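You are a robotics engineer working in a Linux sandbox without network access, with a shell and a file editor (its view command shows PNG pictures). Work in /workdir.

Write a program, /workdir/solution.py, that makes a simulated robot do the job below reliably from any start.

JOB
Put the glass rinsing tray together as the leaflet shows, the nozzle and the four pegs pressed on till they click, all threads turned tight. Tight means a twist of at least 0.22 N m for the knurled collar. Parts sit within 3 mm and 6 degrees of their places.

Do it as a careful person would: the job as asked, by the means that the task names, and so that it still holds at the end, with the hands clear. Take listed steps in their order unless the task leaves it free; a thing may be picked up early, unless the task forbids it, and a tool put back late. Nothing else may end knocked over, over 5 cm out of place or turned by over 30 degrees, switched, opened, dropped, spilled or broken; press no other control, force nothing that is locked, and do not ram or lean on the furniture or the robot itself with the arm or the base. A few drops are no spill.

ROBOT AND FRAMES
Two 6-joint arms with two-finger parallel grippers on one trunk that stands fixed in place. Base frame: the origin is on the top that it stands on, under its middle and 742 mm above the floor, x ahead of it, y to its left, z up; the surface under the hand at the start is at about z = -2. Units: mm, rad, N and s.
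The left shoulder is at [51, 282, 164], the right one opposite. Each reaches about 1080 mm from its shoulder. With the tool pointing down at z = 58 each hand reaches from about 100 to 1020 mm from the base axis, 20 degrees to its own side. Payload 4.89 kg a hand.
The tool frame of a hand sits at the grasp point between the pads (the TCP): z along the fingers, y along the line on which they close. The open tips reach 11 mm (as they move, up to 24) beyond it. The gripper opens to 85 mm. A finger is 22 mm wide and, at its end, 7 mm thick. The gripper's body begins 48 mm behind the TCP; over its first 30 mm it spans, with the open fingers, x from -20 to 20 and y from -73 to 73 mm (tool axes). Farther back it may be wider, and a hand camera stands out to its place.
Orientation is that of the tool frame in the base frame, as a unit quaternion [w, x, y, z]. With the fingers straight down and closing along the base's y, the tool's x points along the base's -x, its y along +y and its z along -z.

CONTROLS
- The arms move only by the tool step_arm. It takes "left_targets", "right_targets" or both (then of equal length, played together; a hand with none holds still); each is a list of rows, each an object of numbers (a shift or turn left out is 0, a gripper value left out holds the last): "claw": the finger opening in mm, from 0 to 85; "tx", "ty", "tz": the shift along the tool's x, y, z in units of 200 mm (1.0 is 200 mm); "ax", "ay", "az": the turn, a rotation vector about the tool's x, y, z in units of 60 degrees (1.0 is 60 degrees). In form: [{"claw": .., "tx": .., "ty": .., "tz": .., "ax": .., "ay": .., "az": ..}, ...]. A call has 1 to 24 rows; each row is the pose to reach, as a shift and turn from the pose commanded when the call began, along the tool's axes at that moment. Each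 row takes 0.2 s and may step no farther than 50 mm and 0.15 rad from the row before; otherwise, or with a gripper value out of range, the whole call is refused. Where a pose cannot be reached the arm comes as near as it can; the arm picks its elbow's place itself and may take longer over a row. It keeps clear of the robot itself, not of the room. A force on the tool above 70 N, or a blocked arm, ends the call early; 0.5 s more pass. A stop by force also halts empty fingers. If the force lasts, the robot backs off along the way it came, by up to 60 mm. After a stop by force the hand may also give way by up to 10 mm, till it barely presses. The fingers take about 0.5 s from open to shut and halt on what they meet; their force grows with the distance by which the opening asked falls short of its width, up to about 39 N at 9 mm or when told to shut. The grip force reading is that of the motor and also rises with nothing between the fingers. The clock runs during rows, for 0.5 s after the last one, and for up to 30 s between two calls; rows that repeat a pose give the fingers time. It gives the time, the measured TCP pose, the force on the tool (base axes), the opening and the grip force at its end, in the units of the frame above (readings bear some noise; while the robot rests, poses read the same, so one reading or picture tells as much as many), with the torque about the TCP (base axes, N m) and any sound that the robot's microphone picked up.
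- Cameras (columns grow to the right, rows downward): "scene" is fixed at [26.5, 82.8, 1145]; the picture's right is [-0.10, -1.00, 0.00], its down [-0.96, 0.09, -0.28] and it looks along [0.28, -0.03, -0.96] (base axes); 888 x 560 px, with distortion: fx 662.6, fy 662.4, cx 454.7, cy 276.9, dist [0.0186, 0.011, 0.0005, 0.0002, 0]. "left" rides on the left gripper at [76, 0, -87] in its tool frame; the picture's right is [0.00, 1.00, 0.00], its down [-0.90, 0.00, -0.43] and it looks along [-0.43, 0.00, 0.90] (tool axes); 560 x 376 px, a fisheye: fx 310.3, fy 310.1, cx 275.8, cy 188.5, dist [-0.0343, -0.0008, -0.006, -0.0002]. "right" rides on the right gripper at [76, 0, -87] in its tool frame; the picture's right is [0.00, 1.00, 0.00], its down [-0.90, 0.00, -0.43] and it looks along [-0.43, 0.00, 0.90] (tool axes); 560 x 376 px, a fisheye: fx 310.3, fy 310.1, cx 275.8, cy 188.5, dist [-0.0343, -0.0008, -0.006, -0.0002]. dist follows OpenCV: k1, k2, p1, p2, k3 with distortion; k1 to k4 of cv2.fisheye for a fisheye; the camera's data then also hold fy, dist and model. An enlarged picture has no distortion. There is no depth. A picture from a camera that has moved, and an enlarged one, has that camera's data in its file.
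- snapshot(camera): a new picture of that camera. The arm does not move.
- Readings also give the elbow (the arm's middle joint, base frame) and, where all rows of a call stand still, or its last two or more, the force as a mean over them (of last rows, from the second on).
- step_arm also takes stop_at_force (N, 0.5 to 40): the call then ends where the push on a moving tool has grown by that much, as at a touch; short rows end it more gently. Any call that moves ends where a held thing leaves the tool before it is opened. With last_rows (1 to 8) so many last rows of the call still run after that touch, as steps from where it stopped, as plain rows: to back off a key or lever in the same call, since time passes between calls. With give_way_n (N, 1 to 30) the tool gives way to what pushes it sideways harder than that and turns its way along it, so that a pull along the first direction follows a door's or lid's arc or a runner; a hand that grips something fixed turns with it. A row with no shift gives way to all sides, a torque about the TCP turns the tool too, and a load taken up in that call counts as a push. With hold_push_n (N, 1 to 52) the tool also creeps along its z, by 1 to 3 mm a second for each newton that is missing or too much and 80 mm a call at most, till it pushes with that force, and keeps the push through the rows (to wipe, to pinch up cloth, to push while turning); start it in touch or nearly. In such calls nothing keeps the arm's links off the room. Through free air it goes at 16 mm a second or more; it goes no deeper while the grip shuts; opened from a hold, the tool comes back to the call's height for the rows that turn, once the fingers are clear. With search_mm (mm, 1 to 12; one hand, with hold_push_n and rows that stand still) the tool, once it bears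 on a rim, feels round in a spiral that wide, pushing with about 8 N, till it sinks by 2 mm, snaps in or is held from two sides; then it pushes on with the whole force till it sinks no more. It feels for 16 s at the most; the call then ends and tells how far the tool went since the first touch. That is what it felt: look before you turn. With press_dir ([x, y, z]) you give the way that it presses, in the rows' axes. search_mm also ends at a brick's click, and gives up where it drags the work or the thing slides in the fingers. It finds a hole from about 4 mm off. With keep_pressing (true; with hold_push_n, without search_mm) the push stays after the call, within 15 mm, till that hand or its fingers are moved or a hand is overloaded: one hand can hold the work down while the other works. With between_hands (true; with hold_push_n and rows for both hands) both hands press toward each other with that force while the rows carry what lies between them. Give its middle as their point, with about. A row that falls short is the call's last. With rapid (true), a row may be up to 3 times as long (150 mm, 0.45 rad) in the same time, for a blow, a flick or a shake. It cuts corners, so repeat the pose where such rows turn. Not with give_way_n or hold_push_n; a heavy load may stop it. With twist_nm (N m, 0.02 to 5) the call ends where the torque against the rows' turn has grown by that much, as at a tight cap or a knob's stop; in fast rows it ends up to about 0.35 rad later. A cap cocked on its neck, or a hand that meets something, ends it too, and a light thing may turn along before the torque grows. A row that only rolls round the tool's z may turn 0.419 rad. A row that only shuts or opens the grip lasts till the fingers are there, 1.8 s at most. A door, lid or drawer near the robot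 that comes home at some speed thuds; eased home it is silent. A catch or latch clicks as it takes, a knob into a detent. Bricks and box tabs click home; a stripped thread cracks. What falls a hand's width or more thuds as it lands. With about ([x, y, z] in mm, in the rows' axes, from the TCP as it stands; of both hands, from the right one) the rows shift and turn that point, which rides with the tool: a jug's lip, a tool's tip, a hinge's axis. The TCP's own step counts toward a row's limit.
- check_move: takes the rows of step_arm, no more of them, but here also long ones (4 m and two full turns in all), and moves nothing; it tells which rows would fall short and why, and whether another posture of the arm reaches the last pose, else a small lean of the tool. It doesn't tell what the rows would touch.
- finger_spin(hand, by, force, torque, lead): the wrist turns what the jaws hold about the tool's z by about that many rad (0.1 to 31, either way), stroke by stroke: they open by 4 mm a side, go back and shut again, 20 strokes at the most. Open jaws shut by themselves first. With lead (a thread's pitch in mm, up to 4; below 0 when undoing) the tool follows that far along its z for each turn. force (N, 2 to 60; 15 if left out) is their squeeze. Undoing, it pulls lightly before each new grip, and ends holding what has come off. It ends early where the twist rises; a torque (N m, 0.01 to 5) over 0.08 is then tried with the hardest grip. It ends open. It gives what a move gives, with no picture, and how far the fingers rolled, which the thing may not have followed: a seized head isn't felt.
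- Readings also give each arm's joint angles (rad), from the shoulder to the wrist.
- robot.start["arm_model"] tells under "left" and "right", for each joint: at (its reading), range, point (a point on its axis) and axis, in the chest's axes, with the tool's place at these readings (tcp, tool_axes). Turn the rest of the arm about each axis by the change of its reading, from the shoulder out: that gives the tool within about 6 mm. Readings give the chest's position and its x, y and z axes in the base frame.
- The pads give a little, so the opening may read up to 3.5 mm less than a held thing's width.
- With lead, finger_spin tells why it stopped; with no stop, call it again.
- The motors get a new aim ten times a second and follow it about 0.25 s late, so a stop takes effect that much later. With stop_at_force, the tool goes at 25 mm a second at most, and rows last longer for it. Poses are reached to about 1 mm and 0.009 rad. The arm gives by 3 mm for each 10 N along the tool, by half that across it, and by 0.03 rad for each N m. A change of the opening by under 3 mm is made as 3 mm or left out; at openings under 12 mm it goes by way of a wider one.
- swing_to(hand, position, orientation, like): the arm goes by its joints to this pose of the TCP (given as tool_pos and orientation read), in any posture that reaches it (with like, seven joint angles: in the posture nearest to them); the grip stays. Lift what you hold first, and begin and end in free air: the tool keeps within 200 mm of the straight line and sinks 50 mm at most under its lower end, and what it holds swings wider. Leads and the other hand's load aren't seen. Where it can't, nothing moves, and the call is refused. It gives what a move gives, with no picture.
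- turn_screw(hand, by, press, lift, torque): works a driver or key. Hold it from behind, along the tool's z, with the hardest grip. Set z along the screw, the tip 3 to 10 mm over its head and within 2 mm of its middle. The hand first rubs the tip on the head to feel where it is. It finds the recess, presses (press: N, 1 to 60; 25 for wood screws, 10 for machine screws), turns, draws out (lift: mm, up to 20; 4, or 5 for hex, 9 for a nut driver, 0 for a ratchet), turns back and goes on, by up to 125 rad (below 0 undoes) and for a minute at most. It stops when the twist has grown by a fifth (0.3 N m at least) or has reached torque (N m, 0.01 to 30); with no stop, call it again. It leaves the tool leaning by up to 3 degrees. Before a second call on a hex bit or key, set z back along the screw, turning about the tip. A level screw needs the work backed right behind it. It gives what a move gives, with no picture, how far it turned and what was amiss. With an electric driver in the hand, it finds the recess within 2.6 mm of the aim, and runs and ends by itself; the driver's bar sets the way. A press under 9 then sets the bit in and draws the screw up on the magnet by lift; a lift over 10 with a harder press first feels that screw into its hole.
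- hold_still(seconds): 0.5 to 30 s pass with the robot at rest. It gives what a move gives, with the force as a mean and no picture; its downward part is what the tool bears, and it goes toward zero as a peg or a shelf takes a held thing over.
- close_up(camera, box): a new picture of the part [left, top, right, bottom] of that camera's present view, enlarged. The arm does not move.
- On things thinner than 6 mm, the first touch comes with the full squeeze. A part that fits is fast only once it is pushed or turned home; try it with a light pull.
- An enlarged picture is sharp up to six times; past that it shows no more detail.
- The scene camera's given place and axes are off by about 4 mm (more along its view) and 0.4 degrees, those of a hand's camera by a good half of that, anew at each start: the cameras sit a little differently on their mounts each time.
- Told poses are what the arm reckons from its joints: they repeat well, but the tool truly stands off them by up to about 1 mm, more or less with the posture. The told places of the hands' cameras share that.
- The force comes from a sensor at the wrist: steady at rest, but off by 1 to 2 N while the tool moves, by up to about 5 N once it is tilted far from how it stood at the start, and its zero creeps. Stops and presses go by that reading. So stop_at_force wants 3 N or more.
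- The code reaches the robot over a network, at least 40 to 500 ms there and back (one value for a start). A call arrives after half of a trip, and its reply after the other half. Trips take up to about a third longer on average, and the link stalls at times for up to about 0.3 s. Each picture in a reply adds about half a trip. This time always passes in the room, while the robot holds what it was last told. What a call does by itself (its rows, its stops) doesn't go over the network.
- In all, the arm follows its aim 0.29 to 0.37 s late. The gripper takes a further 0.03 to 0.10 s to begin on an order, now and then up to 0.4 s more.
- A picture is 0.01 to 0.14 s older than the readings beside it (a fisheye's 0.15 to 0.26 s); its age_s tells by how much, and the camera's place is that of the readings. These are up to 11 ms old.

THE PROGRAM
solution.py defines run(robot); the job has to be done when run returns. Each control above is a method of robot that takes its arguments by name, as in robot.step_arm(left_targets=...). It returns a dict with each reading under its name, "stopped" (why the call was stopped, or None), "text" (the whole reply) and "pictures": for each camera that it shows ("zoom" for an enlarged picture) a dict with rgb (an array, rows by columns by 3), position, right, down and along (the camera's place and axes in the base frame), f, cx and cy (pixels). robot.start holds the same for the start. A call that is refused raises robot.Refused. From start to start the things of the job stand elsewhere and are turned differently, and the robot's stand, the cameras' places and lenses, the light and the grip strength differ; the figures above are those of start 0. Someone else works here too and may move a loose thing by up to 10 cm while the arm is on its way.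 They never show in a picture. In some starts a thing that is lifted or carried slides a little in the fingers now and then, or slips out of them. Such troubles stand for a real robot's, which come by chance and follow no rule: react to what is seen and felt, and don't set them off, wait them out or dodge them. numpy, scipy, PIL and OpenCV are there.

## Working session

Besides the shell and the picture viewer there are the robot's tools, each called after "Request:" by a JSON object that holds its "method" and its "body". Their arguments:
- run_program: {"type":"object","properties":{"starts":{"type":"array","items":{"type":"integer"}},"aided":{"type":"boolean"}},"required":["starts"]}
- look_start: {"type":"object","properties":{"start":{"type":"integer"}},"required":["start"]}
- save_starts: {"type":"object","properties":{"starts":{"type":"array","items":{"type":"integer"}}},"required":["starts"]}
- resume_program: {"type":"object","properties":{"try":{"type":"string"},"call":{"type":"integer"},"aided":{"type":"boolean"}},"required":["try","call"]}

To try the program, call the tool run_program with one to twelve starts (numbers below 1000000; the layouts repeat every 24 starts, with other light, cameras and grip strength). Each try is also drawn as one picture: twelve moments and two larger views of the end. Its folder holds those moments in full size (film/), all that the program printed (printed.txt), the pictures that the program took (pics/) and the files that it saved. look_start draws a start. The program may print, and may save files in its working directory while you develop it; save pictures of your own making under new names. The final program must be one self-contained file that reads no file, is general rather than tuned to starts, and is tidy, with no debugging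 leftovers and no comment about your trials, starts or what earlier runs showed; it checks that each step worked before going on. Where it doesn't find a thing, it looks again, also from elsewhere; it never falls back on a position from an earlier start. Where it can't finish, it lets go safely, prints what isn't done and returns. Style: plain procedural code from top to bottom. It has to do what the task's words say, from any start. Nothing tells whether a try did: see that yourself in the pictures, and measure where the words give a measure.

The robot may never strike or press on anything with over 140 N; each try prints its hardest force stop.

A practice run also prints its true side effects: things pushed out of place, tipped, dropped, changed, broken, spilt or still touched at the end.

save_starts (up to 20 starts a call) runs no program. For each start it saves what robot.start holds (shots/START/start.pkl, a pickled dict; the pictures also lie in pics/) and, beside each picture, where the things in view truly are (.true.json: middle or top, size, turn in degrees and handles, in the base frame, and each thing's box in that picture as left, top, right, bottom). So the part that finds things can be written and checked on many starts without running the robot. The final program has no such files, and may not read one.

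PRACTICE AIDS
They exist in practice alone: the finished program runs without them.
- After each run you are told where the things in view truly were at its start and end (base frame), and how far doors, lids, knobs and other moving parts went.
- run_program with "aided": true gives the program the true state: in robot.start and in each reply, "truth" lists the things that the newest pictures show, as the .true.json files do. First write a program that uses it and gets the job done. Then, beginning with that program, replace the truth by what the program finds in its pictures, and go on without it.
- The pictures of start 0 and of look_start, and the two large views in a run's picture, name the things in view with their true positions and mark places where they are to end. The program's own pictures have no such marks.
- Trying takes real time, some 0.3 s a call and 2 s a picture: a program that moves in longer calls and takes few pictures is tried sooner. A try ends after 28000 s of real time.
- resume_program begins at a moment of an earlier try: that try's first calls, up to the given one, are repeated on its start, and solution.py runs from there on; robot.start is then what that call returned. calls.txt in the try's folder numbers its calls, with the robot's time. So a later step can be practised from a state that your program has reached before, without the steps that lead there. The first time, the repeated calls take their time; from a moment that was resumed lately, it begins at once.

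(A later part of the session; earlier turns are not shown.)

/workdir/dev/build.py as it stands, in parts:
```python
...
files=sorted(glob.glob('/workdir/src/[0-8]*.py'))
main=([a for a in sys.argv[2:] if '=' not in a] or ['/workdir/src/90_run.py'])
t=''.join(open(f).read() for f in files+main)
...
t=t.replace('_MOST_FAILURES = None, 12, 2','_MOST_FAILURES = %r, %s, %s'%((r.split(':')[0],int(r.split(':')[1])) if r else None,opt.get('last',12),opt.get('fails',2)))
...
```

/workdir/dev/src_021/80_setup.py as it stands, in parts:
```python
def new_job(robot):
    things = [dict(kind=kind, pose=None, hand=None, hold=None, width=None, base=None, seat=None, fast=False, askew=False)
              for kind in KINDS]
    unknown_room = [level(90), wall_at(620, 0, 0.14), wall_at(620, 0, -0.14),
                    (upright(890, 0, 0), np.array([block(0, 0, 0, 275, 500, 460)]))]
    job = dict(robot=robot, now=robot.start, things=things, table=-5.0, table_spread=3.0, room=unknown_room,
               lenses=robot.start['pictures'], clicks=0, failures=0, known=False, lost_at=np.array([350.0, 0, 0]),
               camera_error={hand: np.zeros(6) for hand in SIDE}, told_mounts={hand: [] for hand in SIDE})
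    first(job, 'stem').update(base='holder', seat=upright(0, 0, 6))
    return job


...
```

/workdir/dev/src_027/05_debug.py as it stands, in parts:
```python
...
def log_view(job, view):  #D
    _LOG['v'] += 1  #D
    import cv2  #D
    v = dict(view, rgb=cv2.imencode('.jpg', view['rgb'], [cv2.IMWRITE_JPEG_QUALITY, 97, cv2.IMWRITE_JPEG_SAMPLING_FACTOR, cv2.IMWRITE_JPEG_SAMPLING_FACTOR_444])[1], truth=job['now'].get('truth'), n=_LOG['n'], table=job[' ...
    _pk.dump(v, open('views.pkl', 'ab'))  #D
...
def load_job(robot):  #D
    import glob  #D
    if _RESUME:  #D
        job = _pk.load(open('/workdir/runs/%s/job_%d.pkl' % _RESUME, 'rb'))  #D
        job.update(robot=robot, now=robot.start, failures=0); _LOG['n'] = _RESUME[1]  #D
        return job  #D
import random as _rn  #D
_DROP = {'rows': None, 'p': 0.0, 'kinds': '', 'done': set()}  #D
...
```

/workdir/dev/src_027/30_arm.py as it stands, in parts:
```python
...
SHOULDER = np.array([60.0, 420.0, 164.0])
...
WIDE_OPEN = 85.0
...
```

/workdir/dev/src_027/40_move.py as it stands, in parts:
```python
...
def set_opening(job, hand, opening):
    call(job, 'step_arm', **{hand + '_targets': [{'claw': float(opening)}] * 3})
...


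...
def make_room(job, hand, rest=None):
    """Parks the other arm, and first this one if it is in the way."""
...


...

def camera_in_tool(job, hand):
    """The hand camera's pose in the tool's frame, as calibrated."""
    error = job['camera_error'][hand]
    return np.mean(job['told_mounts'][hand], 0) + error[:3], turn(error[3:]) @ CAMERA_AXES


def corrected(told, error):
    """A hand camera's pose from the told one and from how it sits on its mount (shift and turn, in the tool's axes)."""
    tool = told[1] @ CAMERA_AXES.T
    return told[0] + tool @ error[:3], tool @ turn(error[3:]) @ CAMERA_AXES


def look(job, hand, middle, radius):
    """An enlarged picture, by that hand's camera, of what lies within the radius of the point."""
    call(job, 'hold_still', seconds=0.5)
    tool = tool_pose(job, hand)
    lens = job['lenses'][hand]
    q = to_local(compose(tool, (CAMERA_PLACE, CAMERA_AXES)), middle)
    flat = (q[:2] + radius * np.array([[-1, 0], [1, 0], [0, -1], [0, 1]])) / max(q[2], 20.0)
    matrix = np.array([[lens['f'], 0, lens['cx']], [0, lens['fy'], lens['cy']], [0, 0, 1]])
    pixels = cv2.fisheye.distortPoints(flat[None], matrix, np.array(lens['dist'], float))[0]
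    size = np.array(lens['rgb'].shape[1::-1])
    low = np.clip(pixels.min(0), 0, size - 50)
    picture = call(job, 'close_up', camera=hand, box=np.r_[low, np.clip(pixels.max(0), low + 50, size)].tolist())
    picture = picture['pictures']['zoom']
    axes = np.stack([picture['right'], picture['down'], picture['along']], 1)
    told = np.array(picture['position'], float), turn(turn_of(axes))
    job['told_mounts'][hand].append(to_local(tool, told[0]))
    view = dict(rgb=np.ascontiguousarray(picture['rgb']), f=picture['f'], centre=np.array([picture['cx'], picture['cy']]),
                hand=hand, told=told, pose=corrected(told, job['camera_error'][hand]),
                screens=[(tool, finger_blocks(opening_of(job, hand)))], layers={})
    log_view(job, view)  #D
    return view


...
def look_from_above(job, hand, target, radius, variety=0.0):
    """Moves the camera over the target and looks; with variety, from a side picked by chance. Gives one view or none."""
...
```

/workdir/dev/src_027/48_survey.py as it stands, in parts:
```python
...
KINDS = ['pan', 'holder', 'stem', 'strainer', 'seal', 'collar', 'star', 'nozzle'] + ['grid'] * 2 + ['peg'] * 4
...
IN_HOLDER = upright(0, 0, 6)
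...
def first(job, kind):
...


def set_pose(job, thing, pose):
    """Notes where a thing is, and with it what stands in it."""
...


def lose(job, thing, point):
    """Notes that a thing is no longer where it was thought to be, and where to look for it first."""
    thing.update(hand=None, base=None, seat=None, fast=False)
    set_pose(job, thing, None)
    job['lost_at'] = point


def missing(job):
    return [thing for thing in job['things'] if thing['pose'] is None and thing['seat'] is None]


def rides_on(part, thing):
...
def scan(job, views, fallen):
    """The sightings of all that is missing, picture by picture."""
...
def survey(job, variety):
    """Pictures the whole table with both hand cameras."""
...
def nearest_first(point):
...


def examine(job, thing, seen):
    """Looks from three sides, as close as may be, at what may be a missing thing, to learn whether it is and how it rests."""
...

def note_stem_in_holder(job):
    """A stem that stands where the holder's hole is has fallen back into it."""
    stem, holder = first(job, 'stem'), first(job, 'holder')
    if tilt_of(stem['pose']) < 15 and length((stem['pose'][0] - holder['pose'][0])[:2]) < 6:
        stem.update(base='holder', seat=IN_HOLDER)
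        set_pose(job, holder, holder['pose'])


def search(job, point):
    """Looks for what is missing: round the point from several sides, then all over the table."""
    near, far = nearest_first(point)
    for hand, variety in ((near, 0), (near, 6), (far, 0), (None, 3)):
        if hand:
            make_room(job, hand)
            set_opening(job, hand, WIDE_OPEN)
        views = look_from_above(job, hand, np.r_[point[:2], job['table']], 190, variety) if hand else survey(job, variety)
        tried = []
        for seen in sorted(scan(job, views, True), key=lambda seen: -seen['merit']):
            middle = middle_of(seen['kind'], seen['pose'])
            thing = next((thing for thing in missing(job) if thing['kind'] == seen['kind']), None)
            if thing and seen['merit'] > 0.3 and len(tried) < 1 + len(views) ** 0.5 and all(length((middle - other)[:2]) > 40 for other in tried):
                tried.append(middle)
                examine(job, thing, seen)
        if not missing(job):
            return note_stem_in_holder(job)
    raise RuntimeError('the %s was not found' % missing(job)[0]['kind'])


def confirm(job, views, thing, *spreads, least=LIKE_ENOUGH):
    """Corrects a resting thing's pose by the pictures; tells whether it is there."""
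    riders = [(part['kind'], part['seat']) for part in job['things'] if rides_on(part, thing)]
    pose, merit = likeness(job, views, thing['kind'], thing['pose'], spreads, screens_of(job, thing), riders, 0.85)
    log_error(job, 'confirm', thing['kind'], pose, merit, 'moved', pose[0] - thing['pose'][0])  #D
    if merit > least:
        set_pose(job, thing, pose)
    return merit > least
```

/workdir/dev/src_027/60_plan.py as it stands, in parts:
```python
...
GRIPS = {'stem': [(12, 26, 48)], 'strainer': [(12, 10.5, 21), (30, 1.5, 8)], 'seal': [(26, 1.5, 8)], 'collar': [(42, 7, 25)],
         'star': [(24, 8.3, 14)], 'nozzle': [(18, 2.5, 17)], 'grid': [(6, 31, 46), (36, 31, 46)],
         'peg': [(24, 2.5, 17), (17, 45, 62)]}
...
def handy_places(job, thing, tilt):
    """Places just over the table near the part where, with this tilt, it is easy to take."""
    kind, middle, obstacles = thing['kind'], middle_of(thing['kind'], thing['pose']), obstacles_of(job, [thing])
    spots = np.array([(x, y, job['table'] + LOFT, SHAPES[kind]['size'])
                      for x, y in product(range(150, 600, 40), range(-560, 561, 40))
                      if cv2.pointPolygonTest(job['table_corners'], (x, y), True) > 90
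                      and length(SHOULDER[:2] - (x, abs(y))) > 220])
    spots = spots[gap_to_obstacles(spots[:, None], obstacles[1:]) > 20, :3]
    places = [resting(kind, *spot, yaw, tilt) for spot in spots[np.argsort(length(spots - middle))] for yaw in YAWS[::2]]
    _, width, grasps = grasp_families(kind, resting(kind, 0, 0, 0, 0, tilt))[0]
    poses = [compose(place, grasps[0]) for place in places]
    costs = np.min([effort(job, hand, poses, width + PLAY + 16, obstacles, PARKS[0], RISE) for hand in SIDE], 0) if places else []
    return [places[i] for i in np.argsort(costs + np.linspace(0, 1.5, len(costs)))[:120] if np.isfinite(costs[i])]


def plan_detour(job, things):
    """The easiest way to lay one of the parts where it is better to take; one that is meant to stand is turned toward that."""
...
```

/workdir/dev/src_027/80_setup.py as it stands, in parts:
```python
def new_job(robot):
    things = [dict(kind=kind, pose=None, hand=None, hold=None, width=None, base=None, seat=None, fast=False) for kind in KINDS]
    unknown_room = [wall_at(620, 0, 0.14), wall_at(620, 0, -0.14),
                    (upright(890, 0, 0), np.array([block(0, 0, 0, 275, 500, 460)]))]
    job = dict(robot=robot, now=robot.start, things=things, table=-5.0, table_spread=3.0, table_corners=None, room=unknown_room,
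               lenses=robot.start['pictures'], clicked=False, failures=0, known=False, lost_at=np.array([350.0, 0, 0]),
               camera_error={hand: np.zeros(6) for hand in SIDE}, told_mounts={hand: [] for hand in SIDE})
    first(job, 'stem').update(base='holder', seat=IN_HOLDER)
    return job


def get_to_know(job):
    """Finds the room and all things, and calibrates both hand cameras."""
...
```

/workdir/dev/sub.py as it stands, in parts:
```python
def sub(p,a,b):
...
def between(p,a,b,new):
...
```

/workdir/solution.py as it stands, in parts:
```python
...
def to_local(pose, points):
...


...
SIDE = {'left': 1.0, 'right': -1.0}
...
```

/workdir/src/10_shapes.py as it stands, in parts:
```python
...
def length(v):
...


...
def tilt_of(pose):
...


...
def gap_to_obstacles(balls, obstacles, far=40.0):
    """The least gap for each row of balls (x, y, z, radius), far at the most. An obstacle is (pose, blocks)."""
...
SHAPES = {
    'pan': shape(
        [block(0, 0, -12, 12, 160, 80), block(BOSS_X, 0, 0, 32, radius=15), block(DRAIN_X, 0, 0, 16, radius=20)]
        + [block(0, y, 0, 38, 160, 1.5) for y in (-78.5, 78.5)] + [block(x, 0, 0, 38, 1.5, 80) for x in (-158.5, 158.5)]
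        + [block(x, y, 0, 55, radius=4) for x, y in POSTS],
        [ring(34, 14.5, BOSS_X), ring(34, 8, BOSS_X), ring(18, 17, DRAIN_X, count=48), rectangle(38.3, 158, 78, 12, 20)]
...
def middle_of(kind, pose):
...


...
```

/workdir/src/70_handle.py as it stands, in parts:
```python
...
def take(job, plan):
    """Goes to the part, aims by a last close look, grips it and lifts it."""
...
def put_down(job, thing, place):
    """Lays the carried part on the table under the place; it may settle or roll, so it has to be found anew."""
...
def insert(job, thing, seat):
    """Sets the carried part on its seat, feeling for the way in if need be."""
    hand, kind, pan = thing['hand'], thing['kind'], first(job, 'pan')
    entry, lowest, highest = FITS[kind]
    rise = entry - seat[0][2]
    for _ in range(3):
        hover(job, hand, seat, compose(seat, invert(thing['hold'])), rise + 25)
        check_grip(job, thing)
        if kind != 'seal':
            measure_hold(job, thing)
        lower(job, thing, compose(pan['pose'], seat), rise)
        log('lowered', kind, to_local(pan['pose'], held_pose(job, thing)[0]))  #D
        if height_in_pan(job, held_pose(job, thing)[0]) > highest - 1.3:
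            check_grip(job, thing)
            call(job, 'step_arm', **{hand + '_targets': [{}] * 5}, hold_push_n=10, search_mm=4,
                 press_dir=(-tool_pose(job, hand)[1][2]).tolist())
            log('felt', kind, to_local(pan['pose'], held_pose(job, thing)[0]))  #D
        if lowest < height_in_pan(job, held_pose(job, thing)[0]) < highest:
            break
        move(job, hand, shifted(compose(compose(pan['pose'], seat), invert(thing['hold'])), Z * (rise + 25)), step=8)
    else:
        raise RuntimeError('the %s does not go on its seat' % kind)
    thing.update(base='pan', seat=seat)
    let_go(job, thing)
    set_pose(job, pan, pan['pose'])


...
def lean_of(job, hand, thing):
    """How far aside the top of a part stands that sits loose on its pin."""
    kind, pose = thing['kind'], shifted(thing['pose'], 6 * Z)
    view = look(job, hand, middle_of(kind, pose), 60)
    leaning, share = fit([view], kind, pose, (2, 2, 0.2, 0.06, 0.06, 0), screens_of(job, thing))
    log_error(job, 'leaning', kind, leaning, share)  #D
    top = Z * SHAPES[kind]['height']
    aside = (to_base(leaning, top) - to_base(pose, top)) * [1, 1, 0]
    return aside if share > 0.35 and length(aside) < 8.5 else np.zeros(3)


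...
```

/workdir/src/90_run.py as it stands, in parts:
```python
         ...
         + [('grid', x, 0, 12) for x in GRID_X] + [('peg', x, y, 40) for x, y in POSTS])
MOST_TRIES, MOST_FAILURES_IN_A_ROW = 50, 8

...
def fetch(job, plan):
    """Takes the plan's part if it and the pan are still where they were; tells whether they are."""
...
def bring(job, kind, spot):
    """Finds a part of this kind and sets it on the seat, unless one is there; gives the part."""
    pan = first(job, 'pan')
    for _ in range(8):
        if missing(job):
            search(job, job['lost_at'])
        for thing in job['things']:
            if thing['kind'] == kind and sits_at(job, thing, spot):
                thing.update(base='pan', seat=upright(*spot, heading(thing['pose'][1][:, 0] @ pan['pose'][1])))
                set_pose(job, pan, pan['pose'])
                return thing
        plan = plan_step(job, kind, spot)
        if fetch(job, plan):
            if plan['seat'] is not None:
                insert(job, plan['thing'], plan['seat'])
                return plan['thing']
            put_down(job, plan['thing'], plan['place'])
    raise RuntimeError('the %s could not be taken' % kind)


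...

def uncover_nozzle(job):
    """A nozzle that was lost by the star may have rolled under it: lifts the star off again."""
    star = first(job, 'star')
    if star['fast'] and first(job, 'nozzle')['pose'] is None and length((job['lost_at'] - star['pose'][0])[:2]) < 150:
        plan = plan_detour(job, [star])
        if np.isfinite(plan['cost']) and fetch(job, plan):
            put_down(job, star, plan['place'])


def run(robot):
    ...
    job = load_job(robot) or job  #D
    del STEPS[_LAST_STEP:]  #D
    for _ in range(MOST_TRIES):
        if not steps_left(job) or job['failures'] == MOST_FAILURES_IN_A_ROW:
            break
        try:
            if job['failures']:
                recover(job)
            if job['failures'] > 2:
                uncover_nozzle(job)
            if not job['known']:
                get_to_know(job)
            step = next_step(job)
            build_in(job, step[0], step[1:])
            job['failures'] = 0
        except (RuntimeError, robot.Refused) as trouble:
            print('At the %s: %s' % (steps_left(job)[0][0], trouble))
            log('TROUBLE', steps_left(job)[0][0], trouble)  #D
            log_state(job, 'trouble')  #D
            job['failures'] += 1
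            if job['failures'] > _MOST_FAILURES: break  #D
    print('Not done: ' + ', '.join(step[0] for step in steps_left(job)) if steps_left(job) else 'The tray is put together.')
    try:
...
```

View /workdir/v/a.png

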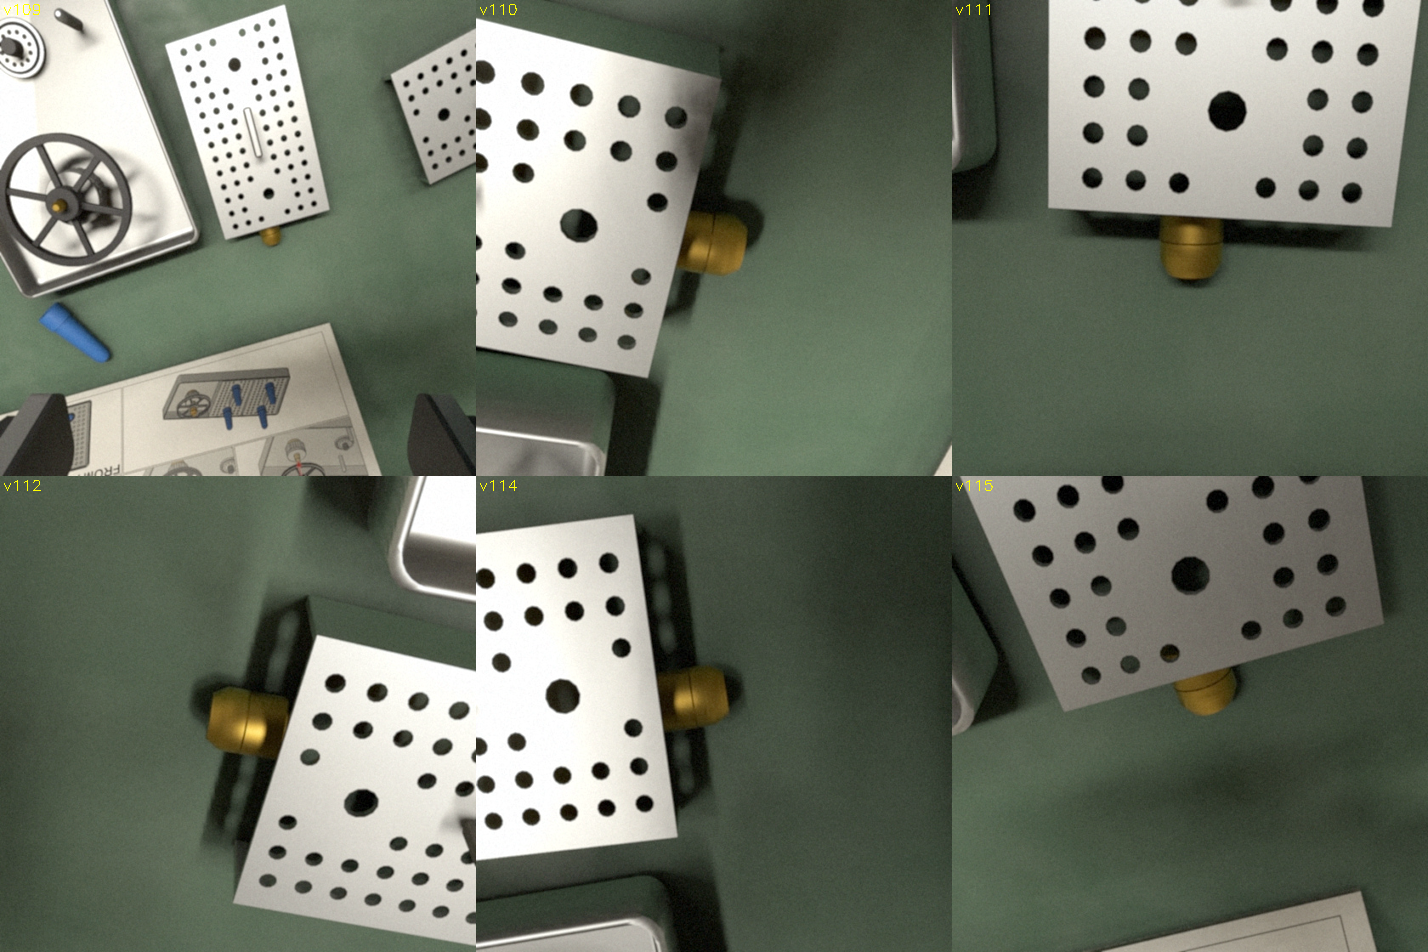

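```bash
cd /workdir; for r in 139 143; do n=$(grep -n "pressed peg \(5\|6\)" runs/029_start$r/log.txt | cut -d: -f1); sed -n "$((n-42)),$((n+1))p" runs/029_start$r/log.txt | cut -c1-200 | sed 's/step_arm//; s/; the commanded.*//; s/v[0-9]* [0-9]*s//'; echo; done
```

```text
[586 ]    .  right 3  [235.8, 72.4, 167.4] F [-0.1, -0.2, -0.8] T [0.01, -0.05, -0.02] w 85.1 0.0
[587 ]    .  right 4  [262.2, -48.1, 268.2] F [-0.2, 0.1, -0.4] T [-0.04, -0.04, 0.01] w 85.1 0.1
[589 ] confirm pan [274.76, -38.37, -2.53] ax[0.0, 0.0, 1.0] yaw-95.5 0.9 moved [1.22, 0.48, 0.1]
[590 ]    .  right 11  [262.9, -447.5, 246.9] F [-0.7, -0.6, 1.4] T [0.1, -0.22, -0.02] w 85.1 0.1
[592 ] confirm peg [191.79, -423.59, 10.97] ax[0.71, -0.7, -0.075] yaw135.4 0.8 moved [1.03, -0.84, 0.0]
[593 ]    .  right 3  [263.1, -447.4, 246.8] F [-0.6, -0.8, 1.5] T [0.12, -0.21, -0.02] w 42.2 0.0
[594 ]    .  right 9  [247.1, -477.7, 49.1] F [-0.3, -0.9, 1.5] T [0.02, -0.24, -0.1] w 42.2 0.1
[596 ] confirm peg [192.3, -424.33, 10.97] ax[0.714, -0.696, -0.075] yaw135.7 0.84 moved [0.5, -0.74, 0.0]
[597 ]    .  right 1  [242.0, -472.7, 44.1] F [-0.4, -0.9, 1.7] T [0.02, -0.27, -0.12] w 42.2 0.1
[598 ]    .  right 10 {'stop_at_force': 8} [213.3, -445.0, 21.1] F [-0.3, -0.9, 1.1] T [0.09, -0.2, -0.11] w 42.2 0.1
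[599 ]    .  right 3  [213.3, -445.1, 21.1] F [0.1, -0.9, 1.5] T [0.08, -0.18, -0.08] w 24.1 37.8
[600 ]    .  right 5  [213.0, -444.8, 71.1] F [-0.8, -0.6, 0.4] T [0.09, -0.19, -0.13] w 24.1 37.3
[601 ]    .  right 20  [407.2, -226.5, 91.7] F [0.3, -1.8, 0.0] T [0.23, -0.01, 0.01] w 24.1 38.2
[602 ]    .  right 14  [320.6, 61.5, 106.5] F [2.4, 0.8, -3.6] T [-0.1, 0.08, -0.11] w 23.1 37.1
[604 ] confirm pan [273.68, -37.8, -3.2] ax[0.0, 0.0, 1.0] yaw-95.6 0.74 moved [-1.07, 0.56, -0.68]
[606 ] held peg [333.05, 63.47, 78.01] ax[-0.001, -0.0, 1.0] yaw9.6 0.67
[607 ]    .  right 1  [319.8, 63.3, 92.4] F [2.3, 0.8, -3.2] T [-0.12, 0.11, -0.08] w 23.1 37.0
[608 ]    .  right 17 {'stop_at_force': 5} [319.7, 62.4, 75.5] F [2.4, 0.0, -3.9] T [-0.16, 0.1, -0.13] w 23.1 36.7
[608 ]    ! stopped in row 11 (right hand): the force on the tool changed by as much as was asked
[608 ] lowered peg [-107.42, 47.93, 49.98]
[609 ]    .  right 5 {'hold_push_n': 10, 'search_mm': 4, 'press_dir': [0.5551559652106448, -0.0031933900624980735, 0.8317401376337121]} [319.8, 62.6, 70.7] F [1.9, 1.4, -2.9] T [-0.2
[609 ]    ! stopped in row 5 (right hand): it sank and bears again, or is held from two sides
[609 ] felt peg [-107.37, 48.18, 45.23]
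[610 ]    .  right 3  [319.8, 62.6, 70.6] F [2.0, 1.2, -3.2] T [-0.16, 0.06, -0.14] w 36.0 0.0
[611 ]    .  right 7  [319.8, 62.6, 170.6] F [2.3, 1.3, -3.6] T [-0.17, 0.06, -0.16] w 36.0 0.1
[612 ]    .  right 3  [319.8, 62.7, 170.6] F [2.3, 1.1, -3.7] T [-0.15, 0.04, -0.15] w 0.0 29.8
[613 ]    .  right 5  [331.6, 64.9, 162.3] F [0.3, 0.3, -0.3] T [-0.05, 0.03, -0.02] w 0.0 28.6
[615 ] confirm pan [273.71, -37.9, -2.88] ax[0.0, 0.0, 1.0] yaw-95.5 0.91 moved [0.02, -0.1, 0.32]
[616 ]    .  right 1  [331.4, 65.1, 152.4] F [0.3, -0.2, 0.3] T [0.01, 0.03, 0.0] w 0.0 29.4
[618 ] leaning peg [331.91, 64.93, 43.15] ax[0.022, -0.011, 1.0] yaw9.5 0.89
[619 ]    .  right 1  [333.0, 64.0, 152.5] F [0.1, -0.5, 0.3] T [0.05, 0.01, -0.02] w 0.0 29.5
[620 ]    .  right 11 {'stop_at_force': 4} [333.7, 64.5, 136.8] F [0.1, -0.1, 0.9] T [0.02, -0.04, 0.0] w 0.0 28.2
[620 ]    ! stopped in row 9 (right hand): the force on the tool changed by as much as was asked
[621 ]    .  right 1  [331.7, 64.7, 136.7] F [0.8, -0.4, 4.2] T [0.04, 0.05, 0.0] w 0.0 27.7
[622 ]    .  right 1  [332.1, 65.5, 136.6] F [0.2, -0.5, 9.2] T [0.03, 0.01, -0.01] w 0.0 27.8
[623 ]    .  right 1  [332.2, 65.1, 136.5] F [0.1, -0.3, 13.3] T [0.04, -0.04, -0.01] w 0.0 27.3
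[624 ]    .  right 1  [332.2, 65.4, 136.1] F [0.5, 0.0, 16.0] T [0.0, 0.04, -0.02] w 0.0 28.5
[625 ]    .  right 1  [331.7, 64.7, 135.6] F [0.7, -0.2, 19.2] T [0.01, 0.03, 0.01] w 0.0 27.4
[626 ]    .  right 1  [332.3, 64.8, 135.0] F [0.2, -0.3, 21.8] T [0.01, -0.01, 0.02] w 0.0 27.8
[627 ]    .  right 1  [331.5, 65.0, 131.2] F [-1.3, -0.8, 19.9] T [-0.03, -0.03, -0.03] w 0.0 28.2
[627 ]    ! None | heard: snap
[628 ]    .  right 1  [331.5, 64.8, 131.3] F [-10.9, -9.8, 60.2] T [0.13, 0.16, 0.0] w 0.0 28.3
[628 ] pressed peg 59.9 [-0.38, -0.18, -1.05] True [1.57, -0.85, 0.0]
[629 ]    .  right 6  [330.9, 64.0, 166.6] F [0.2, -0.3, -0.5] T [0.03, 0.01, 0.0] w 0.0 29.1

[489 ] lowered peg [-108.17, -47.82, 58.13]
[490 ]    .  right 5 {'hold_push_n': 10, 'search_mm': 4, 'press_dir': [-0.7607627379557697, -0.0020072051467618923, 0.649026985313816]} [238.1, 8.4, 70.6] F [-2.2, 0.6, 0.0] T [0.1, -0
[490 ]    ! stopped in row 5 (right hand): it sank and bears again, or is held from two sides
[490 ] felt peg [-107.25, -49.96, 49.05]
[491 ]    .  right 4  [240.0, 8.9, 102.0] F [-1.4, 0.5, -1.4] T [0.1, -0.07, 0.08] w 23.1 35.5
[492 ]    .  right 1  [239.4, 9.7, 102.0] F [-1.8, 0.4, -1.3] T [0.11, -0.13, 0.04] w 23.1 36.3
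[494 ] confirm pan [270.41, -93.35, -5.6] ax[0.0, 0.0, 1.0] yaw-89.0 0.75 moved [0.17, 0.17, 0.14]
[496 ] held peg [220.26, 13.96, 74.13] ax[-0.005, -0.001, 1.0] yaw166.1 0.3
[496 ] slid peg [218.22, 14.36, 68.09] ax[0.253, -0.066, 0.965] yaw166.1 0.48 [-2.09, -0.09, -6.03] [0.05, 15.43, -0.01]
[497 ]    .  right 3  [232.7, 11.5, 99.7] F [-0.6, 0.6, -1.0] T [0.04, -0.04, 0.05] w 23.1 35.9
[498 ]    .  right 17 {'stop_at_force': 5} [231.2, 11.6, 80.8] F [-0.4, 0.5, -0.7] T [0.04, -0.06, 0.05] w 23.1 36.0
[498 ]    ! stopped in row 12 (right hand): the force on the tool changed by as much as was asked
[498 ] lowered peg [-108.01, -49.38, 48.16]
[499 ]    .  right 5 {'hold_push_n': 10, 'search_mm': 4, 'press_dir': [-0.5657655241699446, 0.0006724296825671716, 0.8245658976085719]} [232.5, 10.4, 78.8] F [-0.6, 0.2, -0.3] T [0.11,
[499 ]    ! stopped in row 5 (right hand): it sank and bears again, or is held from two sides
[499 ] felt peg [-107.46, -48.32, 46.27]
[500 ]    .  right 3  [232.5, 10.3, 78.8] F [-1.2, 0.5, -1.1] T [0.06, -0.09, 0.05] w 35.9 0.1
[501 ]    .  right 7  [232.4, 9.9, 178.3] F [-1.2, 0.3, -0.7] T [0.05, -0.12, 0.01] w 35.9 0.1
[502 ]    .  right 3  [232.5, 10.0, 178.2] F [-1.1, 0.5, -0.5] T [0.02, -0.14, 0.02] w 0.0 30.5
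[503 ]    .  right 7  [220.3, 13.5, 160.3] F [-0.6, -0.7, -0.6] T [0.1, -0.07, -0.01] w 0.0 30.6
[505 ] confirm pan [270.49, -93.18, -5.91] ax[0.0, 0.0, 1.0] yaw-89.0 0.97 moved [0.08, 0.17, -0.31]
[506 ]    .  right 1  [220.4, 14.0, 149.1] F [-0.6, -0.4, 0.3] T [0.06, -0.08, -0.03] w 0.0 30.8
[508 ] leaning peg [220.83, 13.77, 40.8] ax[-0.189, 0.046, 0.981] yaw166.0 0.74
[509 ]    .  right 1  [220.5, 14.1, 149.3] F [-0.5, 0.1, 0.1] T [-0.01, -0.07, -0.03] w 0.0 31.1
[510 ]    .  right 11 {'stop_at_force': 4} [221.0, 14.2, 134.2] F [-0.4, -0.5, 0.4] T [0.08, -0.06, -0.01] w 0.0 30.9
[510 ]    ! stopped in row 9 (right hand): the force on the tool changed by as much as was asked
[511 ]    .  right 1  [220.1, 14.1, 134.0] F [-0.5, -0.4, 4.4] T [0.06, 0.06, -0.01] w 0.0 30.6
[512 ]    .  right 1  [221.0, 14.3, 134.0] F [-1.3, -0.2, 9.7] T [0.08, 0.13, -0.01] w 0.0 30.6
[513 ]    .  right 1  [220.9, 14.1, 134.0] F [-1.8, -0.2, 15.2] T [0.1, 0.22, -0.02] w 0.0 30.8
[514 ]    .  right 1  [221.1, 14.5, 133.9] F [-2.4, -0.1, 19.4] T [0.11, 0.26, -0.01] w 0.0 30.3
[515 ]    .  right 1  [220.1, 14.5, 133.7] F [-3.3, 0.4, 23.6] T [0.09, 0.31, -0.01] w 0.0 30.6
[516 ]    .  right 1  [220.0, 14.1, 133.6] F [-4.1, 0.2, 26.5] T [0.13, 0.32, 0.0] w 0.0 30.1
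[517 ]    .  right 1  [221.4, 14.2, 133.0] F [-3.5, 0.1, 30.8] T [0.16, 0.43, 0.0] w 0.0 30.9
[518 ]    .  right 1  [220.4, 14.1, 132.8] F [-3.5, 0.3, 33.5] T [0.16, 0.41, 0.02] w 0.0 30.9
[519 ]    .  right 1  [220.3, 14.0, 132.6] F [-5.3, -0.5, 36.8] T [0.12, 0.47, -0.04] w 0.0 30.3
[520 ]    .  right 1  [221.1, 14.4, 132.7] F [-5.2, 0.2, 38.8] T [0.14, 0.51, -0.02] w 0.0 30.1
[521 ]    .  right 1  [220.8, 14.2, 132.5] F [-4.7, 0.2, 40.7] T [0.19, 0.54, 0.01] w 0.0 30.3
[522 ]    .  right 1  [220.6, 14.0, 132.4] F [-4.7, 0.5, 44.0] T [0.19, 0.64, 0.05] w 0.0 30.7
[523 ]    .  right 1  [220.6, 14.0, 132.3] F [-3.7, -0.3, 46.2] T [0.12, 0.59, 0.01] w 0.0 30.5
[524 ]    .  right 1  [220.8, 14.3, 132.3] F [-3.8, 0.1, 48.8] T [0.12, 0.57, 0.03] w 0.0 30.5
[525 ]    .  right 1  [220.7, 13.7, 132.1] F [-4.5, 0.3, 51.2] T [0.16, 0.64, 0.04] w 0.0 30.6
[526 ]    .  right 1  [221.0, 14.5, 132.2] F [-4.5, -0.6, 56.0] T [0.16, 0.63, 0.01] w 0.0 30.5
[526 ] pressed peg 55.7 [0.39, 0.54, 2.87] False [0.0, 0.0, 0.0]
[527 ]    .  right 6  [218.5, 10.3, 151.5] F [-0.6, -0.7, -0.4] T [0.1, -0.05, -0.01] w 0.0 30.7
```

```bash
cd /workdir && grep -n "lost_at" src/*.py dev/*.py | cut -c1-150; python3 - <<'E'
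exec(open('dev/sub.py').read())
sub('70_handle.py','''    return aside if share > 0.35 and length(aside) < 8.5 else np.zeros(3)''','''    return aside if share > 0.35 + min(length(aside) / 36, 0.33) else np.zeros(3)''')
sub('70_handle.py','''    """How far aside the top of a part stands that sits loose on its pin."""''','''    """How far aside the top of a part stands that sits loose on its pin; a strong lean has to be seen clearly."""''')
sub('48_survey.py','''    thing.update(hand=None, base=None, seat=None, fast=False)
    set_pose(job, thing, None)
    job['lost_at'] = point
''','''    thing.update(hand=None, base=None, seat=None, fast=False, lost_at=point, lost_when=job['now']['clock'])
    set_pose(job, thing, None)
''')
between('48_survey.py','def note_stem_in_holder','def confirm','''def note_stem_in_holder(job):
    """A stem that stands where the holder's hole is has fallen back into it."""
    stem, holder = first(job, 'stem'), first(job, 'holder')
    if tilt_of(stem['pose']) < 15 and length((stem['pose'][0] - holder['pose'][0])[:2]) < 6:
        stem.update(base='holder', seat=IN_HOLDER)
        set_pose(job, holder, holder['pose'])


def search(job, sought):
    """Looks for a missing thing: from several sides round where it was lost, then all over the table."""
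    point = np.r_[sought['lost_at'][:2], job['table']]
    near, far = nearest_first(point)
    for hand, variety in ((near, 0), (near, 6), (far, 0), (None, 3)):
        if hand:
            make_room(job, hand)
            set_opening(job, hand, WIDE_OPEN)
        views = look_from_above(job, hand, point, 190, variety) if hand else survey(job, variety)
        tried = []
        for seen in sorted(scan(job, views, True), key=lambda seen: -seen['merit']):
            middle = middle_of(seen['kind'], seen['pose'])
            thing = next((thing for thing in missing(job) if thing['kind'] == seen['kind']), None)
            untried = all(length((middle - other)[:2]) > 40 for other in tried)
            if thing and seen['merit'] > 0.3 and untried and len(tried) < 1 + len(views) ** 0.5:
                tried.append(middle)
                examine(job, thing, seen)
        if sought['pose'] is not None:
            return
    raise RuntimeError('the %s was not found' % sought['kind'])


def find_missing(job):
    while missing(job):
        search(job, missing(job)[0])
    note_stem_in_holder(job)


''')
sub('48_survey.py','''def missing(job):
    return [thing for thing in job['things'] if thing['pose'] is None and thing['seat'] is None]''','''def missing(job):
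    """The things that have to be looked for, the one that was lost last first."""
    return sorted((thing for thing in job['things'] if thing['pose'] is None and thing['seat'] is None),
                  key=lambda thing: -thing['lost_when'])''')
sub('90_run.py','''        if missing(job):
            search(job, job['lost_at'])
''','''        find_missing(job)
''')
sub('80_setup.py','''    things = [dict(kind=kind, pose=None, hand=None, hold=None, width=None, base=None, seat=None, fast=False) for kind in KINDS]''',
'''    things = [dict(kind=kind, pose=None, hand=None, hold=None, width=None, base=None, seat=None, fast=False,
                   lost_at=350 * X, lost_when=0.0, lifted=0) for kind in KINDS]''')
sub('80_setup.py',''', lost_at=np.array([350.0, 0, 0]),''',',')
between('90_run.py','def uncover_nozzle','def run','''def can_lift(job, thing):
    """Whether a thing is a loose part, or a star or grid that is only laid in and has nothing on it."""
    if thing['base'] is None:
        return thing['kind'] in GRIPS and thing['pose'] is not None
    offsets = [other['seat'][0] - thing['seat'][0] for other in job['things'] if other['base'] == 'pan']
    return thing['kind'] in HOLLOW and not any(abs(x) < 10 and z > 5 for x, _, z in offsets)


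def uncover(job, lost):
    """Lays aside the nearest part under or against which a missing one may have rolled."""
    point = np.r_[lost['lost_at'][:2], job['table'] + 20, 0][None, None]
    gaps = [(gap_to_obstacles(point, [(thing['pose'], SHAPES[thing['kind']]['blocks'])], 300)[0], thing)
            for thing in job['things'] if can_lift(job, thing)]
    for gap, thing in sorted(gaps, key=lambda item: (item[1]['lifted'], item[0])):
        if gap < (300 if thing['kind'] in HOLLOW else 40):
            plan = plan_detour(job, [thing])
            if np.isfinite(plan['cost']) and fetch(job, plan):
                thing['lifted'] += 1
                return put_down(job, thing, plan['place'])


''')
sub('90_run.py','''            if job['failures'] > 2:
                uncover_nozzle(job)
            if not job['known']:
                get_to_know(job)
''','''            if not job['known']:
                get_to_know(job)
            elif job['failures'] > 2 and missing(job):
                uncover(job, missing(job)[0])
''')
sub('90_run.py',"MOST_TRIES, MOST","HOLLOW = ('star', 'grid')\nMOST_TRIES, MOST")
sub('60_plan.py','''                      and length(SHOULDER[:2] - (x, abs(y))) > 220])''','''                      and length(SHOULDER[:2] - (x, abs(y))) > 220
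                      and all(length(lost['lost_at'][:2] - (x, y)) > SHAPES[kind]['size'] + 80 for lost in missing(job))])''')
sub('60_plan.py','''    """Places just over the table near the part where, with this tilt, it is easy to take."""''','''    """Places just over the table, near the part and away from lost ones, where with this tilt it is easy to take."""''')
sub('05_debug.py',"        return job  #D\n","        for t in job['things']: t.setdefault('lost_at', job.get('lost_at')); t.setdefault('lost_when', 0); t.setdefault('lifted', 0)  #D\n        return job  #D\n")
E
ls runs/029_start135/*.pkl | tr '\n' ' '; python3 dev/build.py dev resume=029_start135:563 last=8 fails=8; python3 dev/lint.py | grep -v "^unused global\|shadows"
```

```text
src/48_survey.py:34:    job['lost_at'] = point
src/80_setup.py:8:               lenses=robot.start['pictures'], clicked=False, failures=0, known=False, lost_at=np.array([350.0, 0, 0]),
src/90_run.py:73:            search(job, job['lost_at'])
src/90_run.py:138:    if star['fast'] and first(job, 'nozzle')['pose'] is None and length((job['lost_at'] - star['pose'][0])[:2]) < 150:
runs/029_start135/job_115.pkl runs/029_start135/job_148.pkl runs/029_start135/job_180.pkl runs/029_start135/job_231.pkl runs/029_start135/job_246.pkl runs/029_start135/job_274.pkl runs/029_start135/job_315.pkl runs/029_start135/job_508.pkl runs/029_start135/job_514.pkl runs/029_start135/job_545.pkl runs/029_start135/job_563.pkl runs/029_start135/job_579.pkl runs/029_start135/job_598.pkl runs/029_start135/job_618.pkl runs/029_start135/job_635.pkl runs/029_start135/job_652.pkl runs/029_start135/job_668.pkl runs/029_start135/job_684.pkl runs/029_start135/views.pkl 1829 lines
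unused local log_call job
unused local load_job glob
lines 1829 over 130 [6, 11, 16, 18, 24, 26, 42, 61, 914, 919, 1086, 1401]
```

Request:
{"method": "resume_program", "body": {"try": "029_start135", "call": 563}}

```text
start 135: the program ran to its end; ended at 1685 s after 280 calls; force stops 0; side effects: none; picture: runs/030_start135/film.png
truly, at the start (base frame, mm): rinser pan middle [192.0, 141.0, 21.0], turned 0.0 degrees; drain strainer middle [149.0, 327.0, 4.0], turned 41.0 degrees; valve stem middle [330.0, -285.0, 36.0], turned -126.0 degrees; red seal middle [449.0, -423.0, -2.0], turned 78.0 degrees; black rinser star middle [139.0, -149.0, 0.0], turned 4.0 degrees; drip grid middle [293.0, 285.0, 16.0], turned -92.0 degrees; drip grid middle [321.0, 472.0, 16.0], turned 8.0 degrees; knurled collar middle [203.0, -347.0, 6.0], turned -152.0 degrees; spray nozzle middle [419.0, 387.0, 4.0], turned -44.0 degrees; blue glass peg middle [483.0, -311.0, 3.0], turned -8.0 degrees; blue glass peg middle [178.0, -244.0, 3.0], turned -86.0 degrees; blue glass peg middle [256.0, -84.0, 3.0], turned -99.0 degrees; blue glass peg middle [405.0, 72.0, 3.0], turned 112.0 degrees; leaflet middle [561.0, 83.0, 126.0], turned -92.0 degrees; stem holder middle [330.0, -285.0, 4.0], turned -126.0 degrees
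truly, at the end (base frame, mm): rinser pan middle [192.0, 140.0, 21.0], turned 0.0 degrees; drain strainer middle [177.0, 140.0, 16.0], turned -4.0 degrees; valve stem middle [288.0, 139.0, 42.0], turned -61.0 degrees; red seal middle [288.0, 139.0, 32.0], turned 159.0 degrees; black rinser star middle [288.0, 139.0, 59.0], turned -1.0 degrees; drip grid middle [84.0, 141.0, 28.0], turned 180.0 degrees; drip grid middle [178.0, 140.0, 28.0], turned 180.0 degrees; knurled collar middle [288.0, 139.0, 29.0], turned -50.0 degrees; spray nozzle middle [288.0, 138.0, 77.0], turned 111.0 degrees; blue glass peg middle [483.0, -311.0, 3.0], turned -8.0 degrees; blue glass peg middle [178.0, -244.0, 3.0], turned -86.0 degrees; blue glass peg middle [256.0, -84.0, 3.0], turned -99.0 degrees; blue glass peg middle [405.0, 72.0, 3.0], turned 112.0 degrees
At the nozzle: no hand can bring the nozzle
At the nozzle: no hand can bring the nozzle
At the nozzle: no hand can bring the nozzle
The tray is put together.
```

```bash
cd /workdir && python3 - <<'E'
exec(open('dev/sub.py').read())
between('40_move.py','def camera_in_tool','def corrected','')
sub('40_move.py',"    job['told_mounts'][hand].append(to_local(tool, told[0]))\n",'')
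sub('05_debug.py',", mount=camera_in_tool(job, view['hand'])",'')
sub('80_setup.py',", told_mounts={hand: [] for hand in SIDE})",')')
E
python3 dev/build.py final; python3 dev/lint.py solution.py 120 | cut -c1-200; for f in src/[1-9]*.py; do awk -v f=${f:4:2} 'length>120 && !/#D$/{print f":"NR": "$0}' $f; done | wc -l
```

```text
1730 lines
shadows load_balls level
shadows follow first
lines 1730 over 120 [157, 231, 267, 269, 413, 445, 467, 500, 621, 681, 705, 710, 754, 769, 779, 802, 812, 831, 835, 837, 842, 874, 921, 938, 964, 993, 1097, 1114, 1119, 1141, 1149, 1151, 1154, 1158, 1
54
```

```bash
cd /workdir && for f in src/[1-9]*.py; do awk -v f=${f:4:2} 'length>120 && !/#D$/{print f":"NR": "$0}' $f; done
```

```text
10:157:         [ring(25, 19.8, count=72), ring(25, 6.7), ring(19.2, 20.2, count=24), ring(0.4, 20.6, count=48), ring(0, 17.1, count=48)],
20:39:         view['layers'].update(field=edge_field(view['rgb']), smooth=cv2.GaussianBlur(np.float32(view['rgb']), (0, 0), 0.8))
20:75:         points, normals = zip(*(outline(view, kind, compose(pose, seat), screens + view['screens']) for kind, seat in parts))
20:77:             seen.append((view, np.vstack([to_base(seat, own) for (_, seat), own in zip(parts, points)]), np.vstack(normals)))
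30:67:         q1 = np.arctan2((w * ahead).sum(1), w[:, 2]) - np.arctan2(FOREARM * np.sin(q2), UPPER_ARM + FOREARM * np.cos(q2))
30:99:         rim = rectangle(0, half_x - r, half_y - r, 0, 5) if half_x else ring(0, radius - r, count=int(radius - r) // 2 + 1)
30:121:     """For each row of joints, the room to spare toward the obstacles (the table first), the arm itself and the other arm.
30:154:     """The corners of the shortest clear way from start to goal over postures picked by chance; None if there is none."""
40:101:         if length(following[0] - poses[-1][0]) > 44 * pace or length(turn_of(following[1] @ poses[-1][1].T)) > 0.13 * pace:
40:161:     view = dict(rgb=np.ascontiguousarray(picture['rgb']), f=picture['f'], centre=np.array([picture['cx'], picture['cy']]),
40:186:     """Moves the camera over the target and looks; with variety, from a side picked by chance. Gives one view or none."""
40:191:     travel(job, hand, min(options, key=lambda o: 4 * abs(o[1] - 0.2) + length(o[0] - now) + variety * RANDOM.random())[0])
45:31:         view['layers'].update(green=green, plain=~green & (red > 0) & (red < 0.5) & (np.abs(blue) < 0.45), blue=blue > 0.47,
45:46:         green |= cv2.morphologyEx(sample(painted(job, view, 'green'), project(view, points)), cv2.MORPH_OPEN, np.ones((4, 4)))
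45:56:             edges.append((np.sum(np.sign(depth - depths[np.abs(depths - depth) < 12])), (depth + 6) / np.cos(yaw), 0, yaw))
45:81:     offsets = np.moveaxis(np.mgrid[:2 * int(max(radii)) + 5, :2 * int(max(radii)) + 5][::-1], 0, 2) - int(max(radii)) - 2
45:91:     """Middle and long direction, at the height z, of each patch of about this kind's colour and size that is no known thing."""
45:110:                 for boss, drain in product(ring_spots(view, z + 34, (8, 14.5), 0.35), ring_spots(view, z + 18, (17,), 0.35))
45:114:                 for a, b in combinations(ring_spots(view, z + 28, (5.2,), 0.5, 12), 2) if abs(length(a - b) - 2 * POST_Y) < 4]
45:116:         return [upright(*spot[:2], z, yaw) for spot, _ in colour_spots(job, view, 'stem', z + 44) for yaw in np.arange(4) * np.pi / 8]
45:121:     return [resting(kind, *spot[:2], z, yaw + more, tilt) for spot, yaw in colour_spots(job, view, kind, middle[2]) for more in turns]
48:10: # The tilts in degrees at which things come to rest, the usual one first, and the heights at which a fallen part is sought.
48:57:             or gap_to_obstacles(np.c_[np.linspace(middle, eye, 30), np.zeros(30)][None], job['room'] + CAMERA_POST) < -5):
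48:74:     return gap < 10 and (gap > -5 or may_overlap) and gap_to_obstacles(corners[None], others + [level(job['table'])]) > -5
48:100:         if thing and seen['merit'] > LIKE_ENOUGH and is_new(job, seen['view'], seen['kind'], seen['pose'], seen['askew']):
48:130:     """Looks from three sides, as close as may be, at what may be a missing thing, to learn whether it is and how it rests."""
60:6: GRIPS = {'stem': [(12, 26, 48)], 'strainer': [(12, 10.5, 21), (30, 1.5, 8)], 'seal': [(26, 1.5, 8)], 'collar': [(42, 7, 25)],
60:23:     The finger tips keep off what the part rests on with this tilt, off what it will stand on and, if walled, off its far side.
60:28:     floors = [(Z, low)] * (abs(lean) < 70) + [(up, lowest_of(kind, up) + 2)] * (tilt > 0) + [(side, 2 - width / 2)] * walled
60:50:     """The ways to grip a part as it rests, as (cost, width, grasps); those grasps differ only by the part's symmetry."""
60:58:             families.append((5 * rank + cost + extra, grip[0], [compose(upright(0, 0, 0, yaw), grasp) for yaw in yaws if grasp]))
60:60:         families += [(9 + 2 * abs(lean) + abs(aside) / 4, SHAPES[kind]['height'], endwise_grasps(kind, pose[1][2], lean, aside))
60:63:             if grasps and gap_to_obstacles(hand_balls(width + 3)[None], [(invert(grasps[0]), SHAPES[kind]['blocks'])]) > -1.5]
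60:67:     """The tool's pose with the part at the place; one that is laid on its side is rolled so that the hand is above it."""
60:104:         fitting = gap_to_obstacles(np.array([moved_balls(compose(pose, grasp), balls) for grasp in grasps]), obstacles) > 0
60:116:             total = cost + effort(job, hand, [tool_at(place, grasp) for place in places], released(width), obstacles, other, RISE)
60:131:                       and all(length(lost['lost_at'][:2] - (x, y)) > SHAPES[kind]['size'] + 80 for lost in missing(job))])
60:133:     places = [resting(kind, *spot, yaw, tilt) for spot in spots[np.argsort(length(spots - middle))] for yaw in YAWS[::2]]
60:136:     costs = np.min([effort(job, hand, poses, width + PLAY + 16, obstacles, PARKS[0], RISE) for hand in SIDE], 0) if places else []
60:141:     """The easiest way to lay one of the parts where it is better to take; one that is meant to stand is turned toward that."""
60:145:         plan = min((plan_transfer(job, thing, handy_places(job, thing, goal)) for thing in things), key=lambda plan: plan['cost'])
70:27:     elif not confirm(job, look_from_above(job, hand, middle, 170, 6) or views, thing, spread_of(thing, 45), spread_of(thing, 4)):
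70:73:     view.update(pose=compose(back, view['pose']), screens=[(compose(back, pose), blocks) for pose, blocks in view['screens']])
70:115:         costs = effort(job, hand, [tool_at(place, grasp) for place in places], released(thing['width']), obstacles_of(job),
70:125: # The heights in the pan of a part's foot where it meets its hole or pin, and between which it rests before it is fastened.
70:184:     """Brings an empty hand over a built-in part, fingers down, where it can turn clockwise by as much of the sweep as may be.
70:196:             room = [clearance(hand, joints[up], hand_balls(opening), obstacles if up >= 0 else [], other) for up in joints]
70:228:     hand, goal, _ = come_over(job, thing, thing['seat'][0][2] + SHAPES[kind]['height'], 16.5 if kind == 'seal' else 0, 0)
80:8:     job = dict(robot=robot, now=robot.start, things=things, table=-5.0, table_spread=3.0, table_corners=None, room=unknown_room,
90:15:             if not any(thing['kind'] == step[0] and thing['fast'] and sits_at(job, thing, step[1:]) for thing in job['things'])]
90:28:             and np.all(np.abs(to_local(first(job, 'pan')['pose'], middle_of(thing['kind'], thing['pose']))[:2]) < (160, 80))]
90:32:     """Picks a part, first one that has fallen into the pan, and the way to bring it to the seat or to lay it down better."""
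90:40:         if toppled or plan['cost'] > (7 + job['failures'] if kind == 'peg' else 30) or plan['width'] != GRIPS[kind][0][0]:
90:179:     print('Not done: ' + ', '.join(step[0] for step in steps_left(job)) if steps_left(job) else 'The tray is put together.')
```

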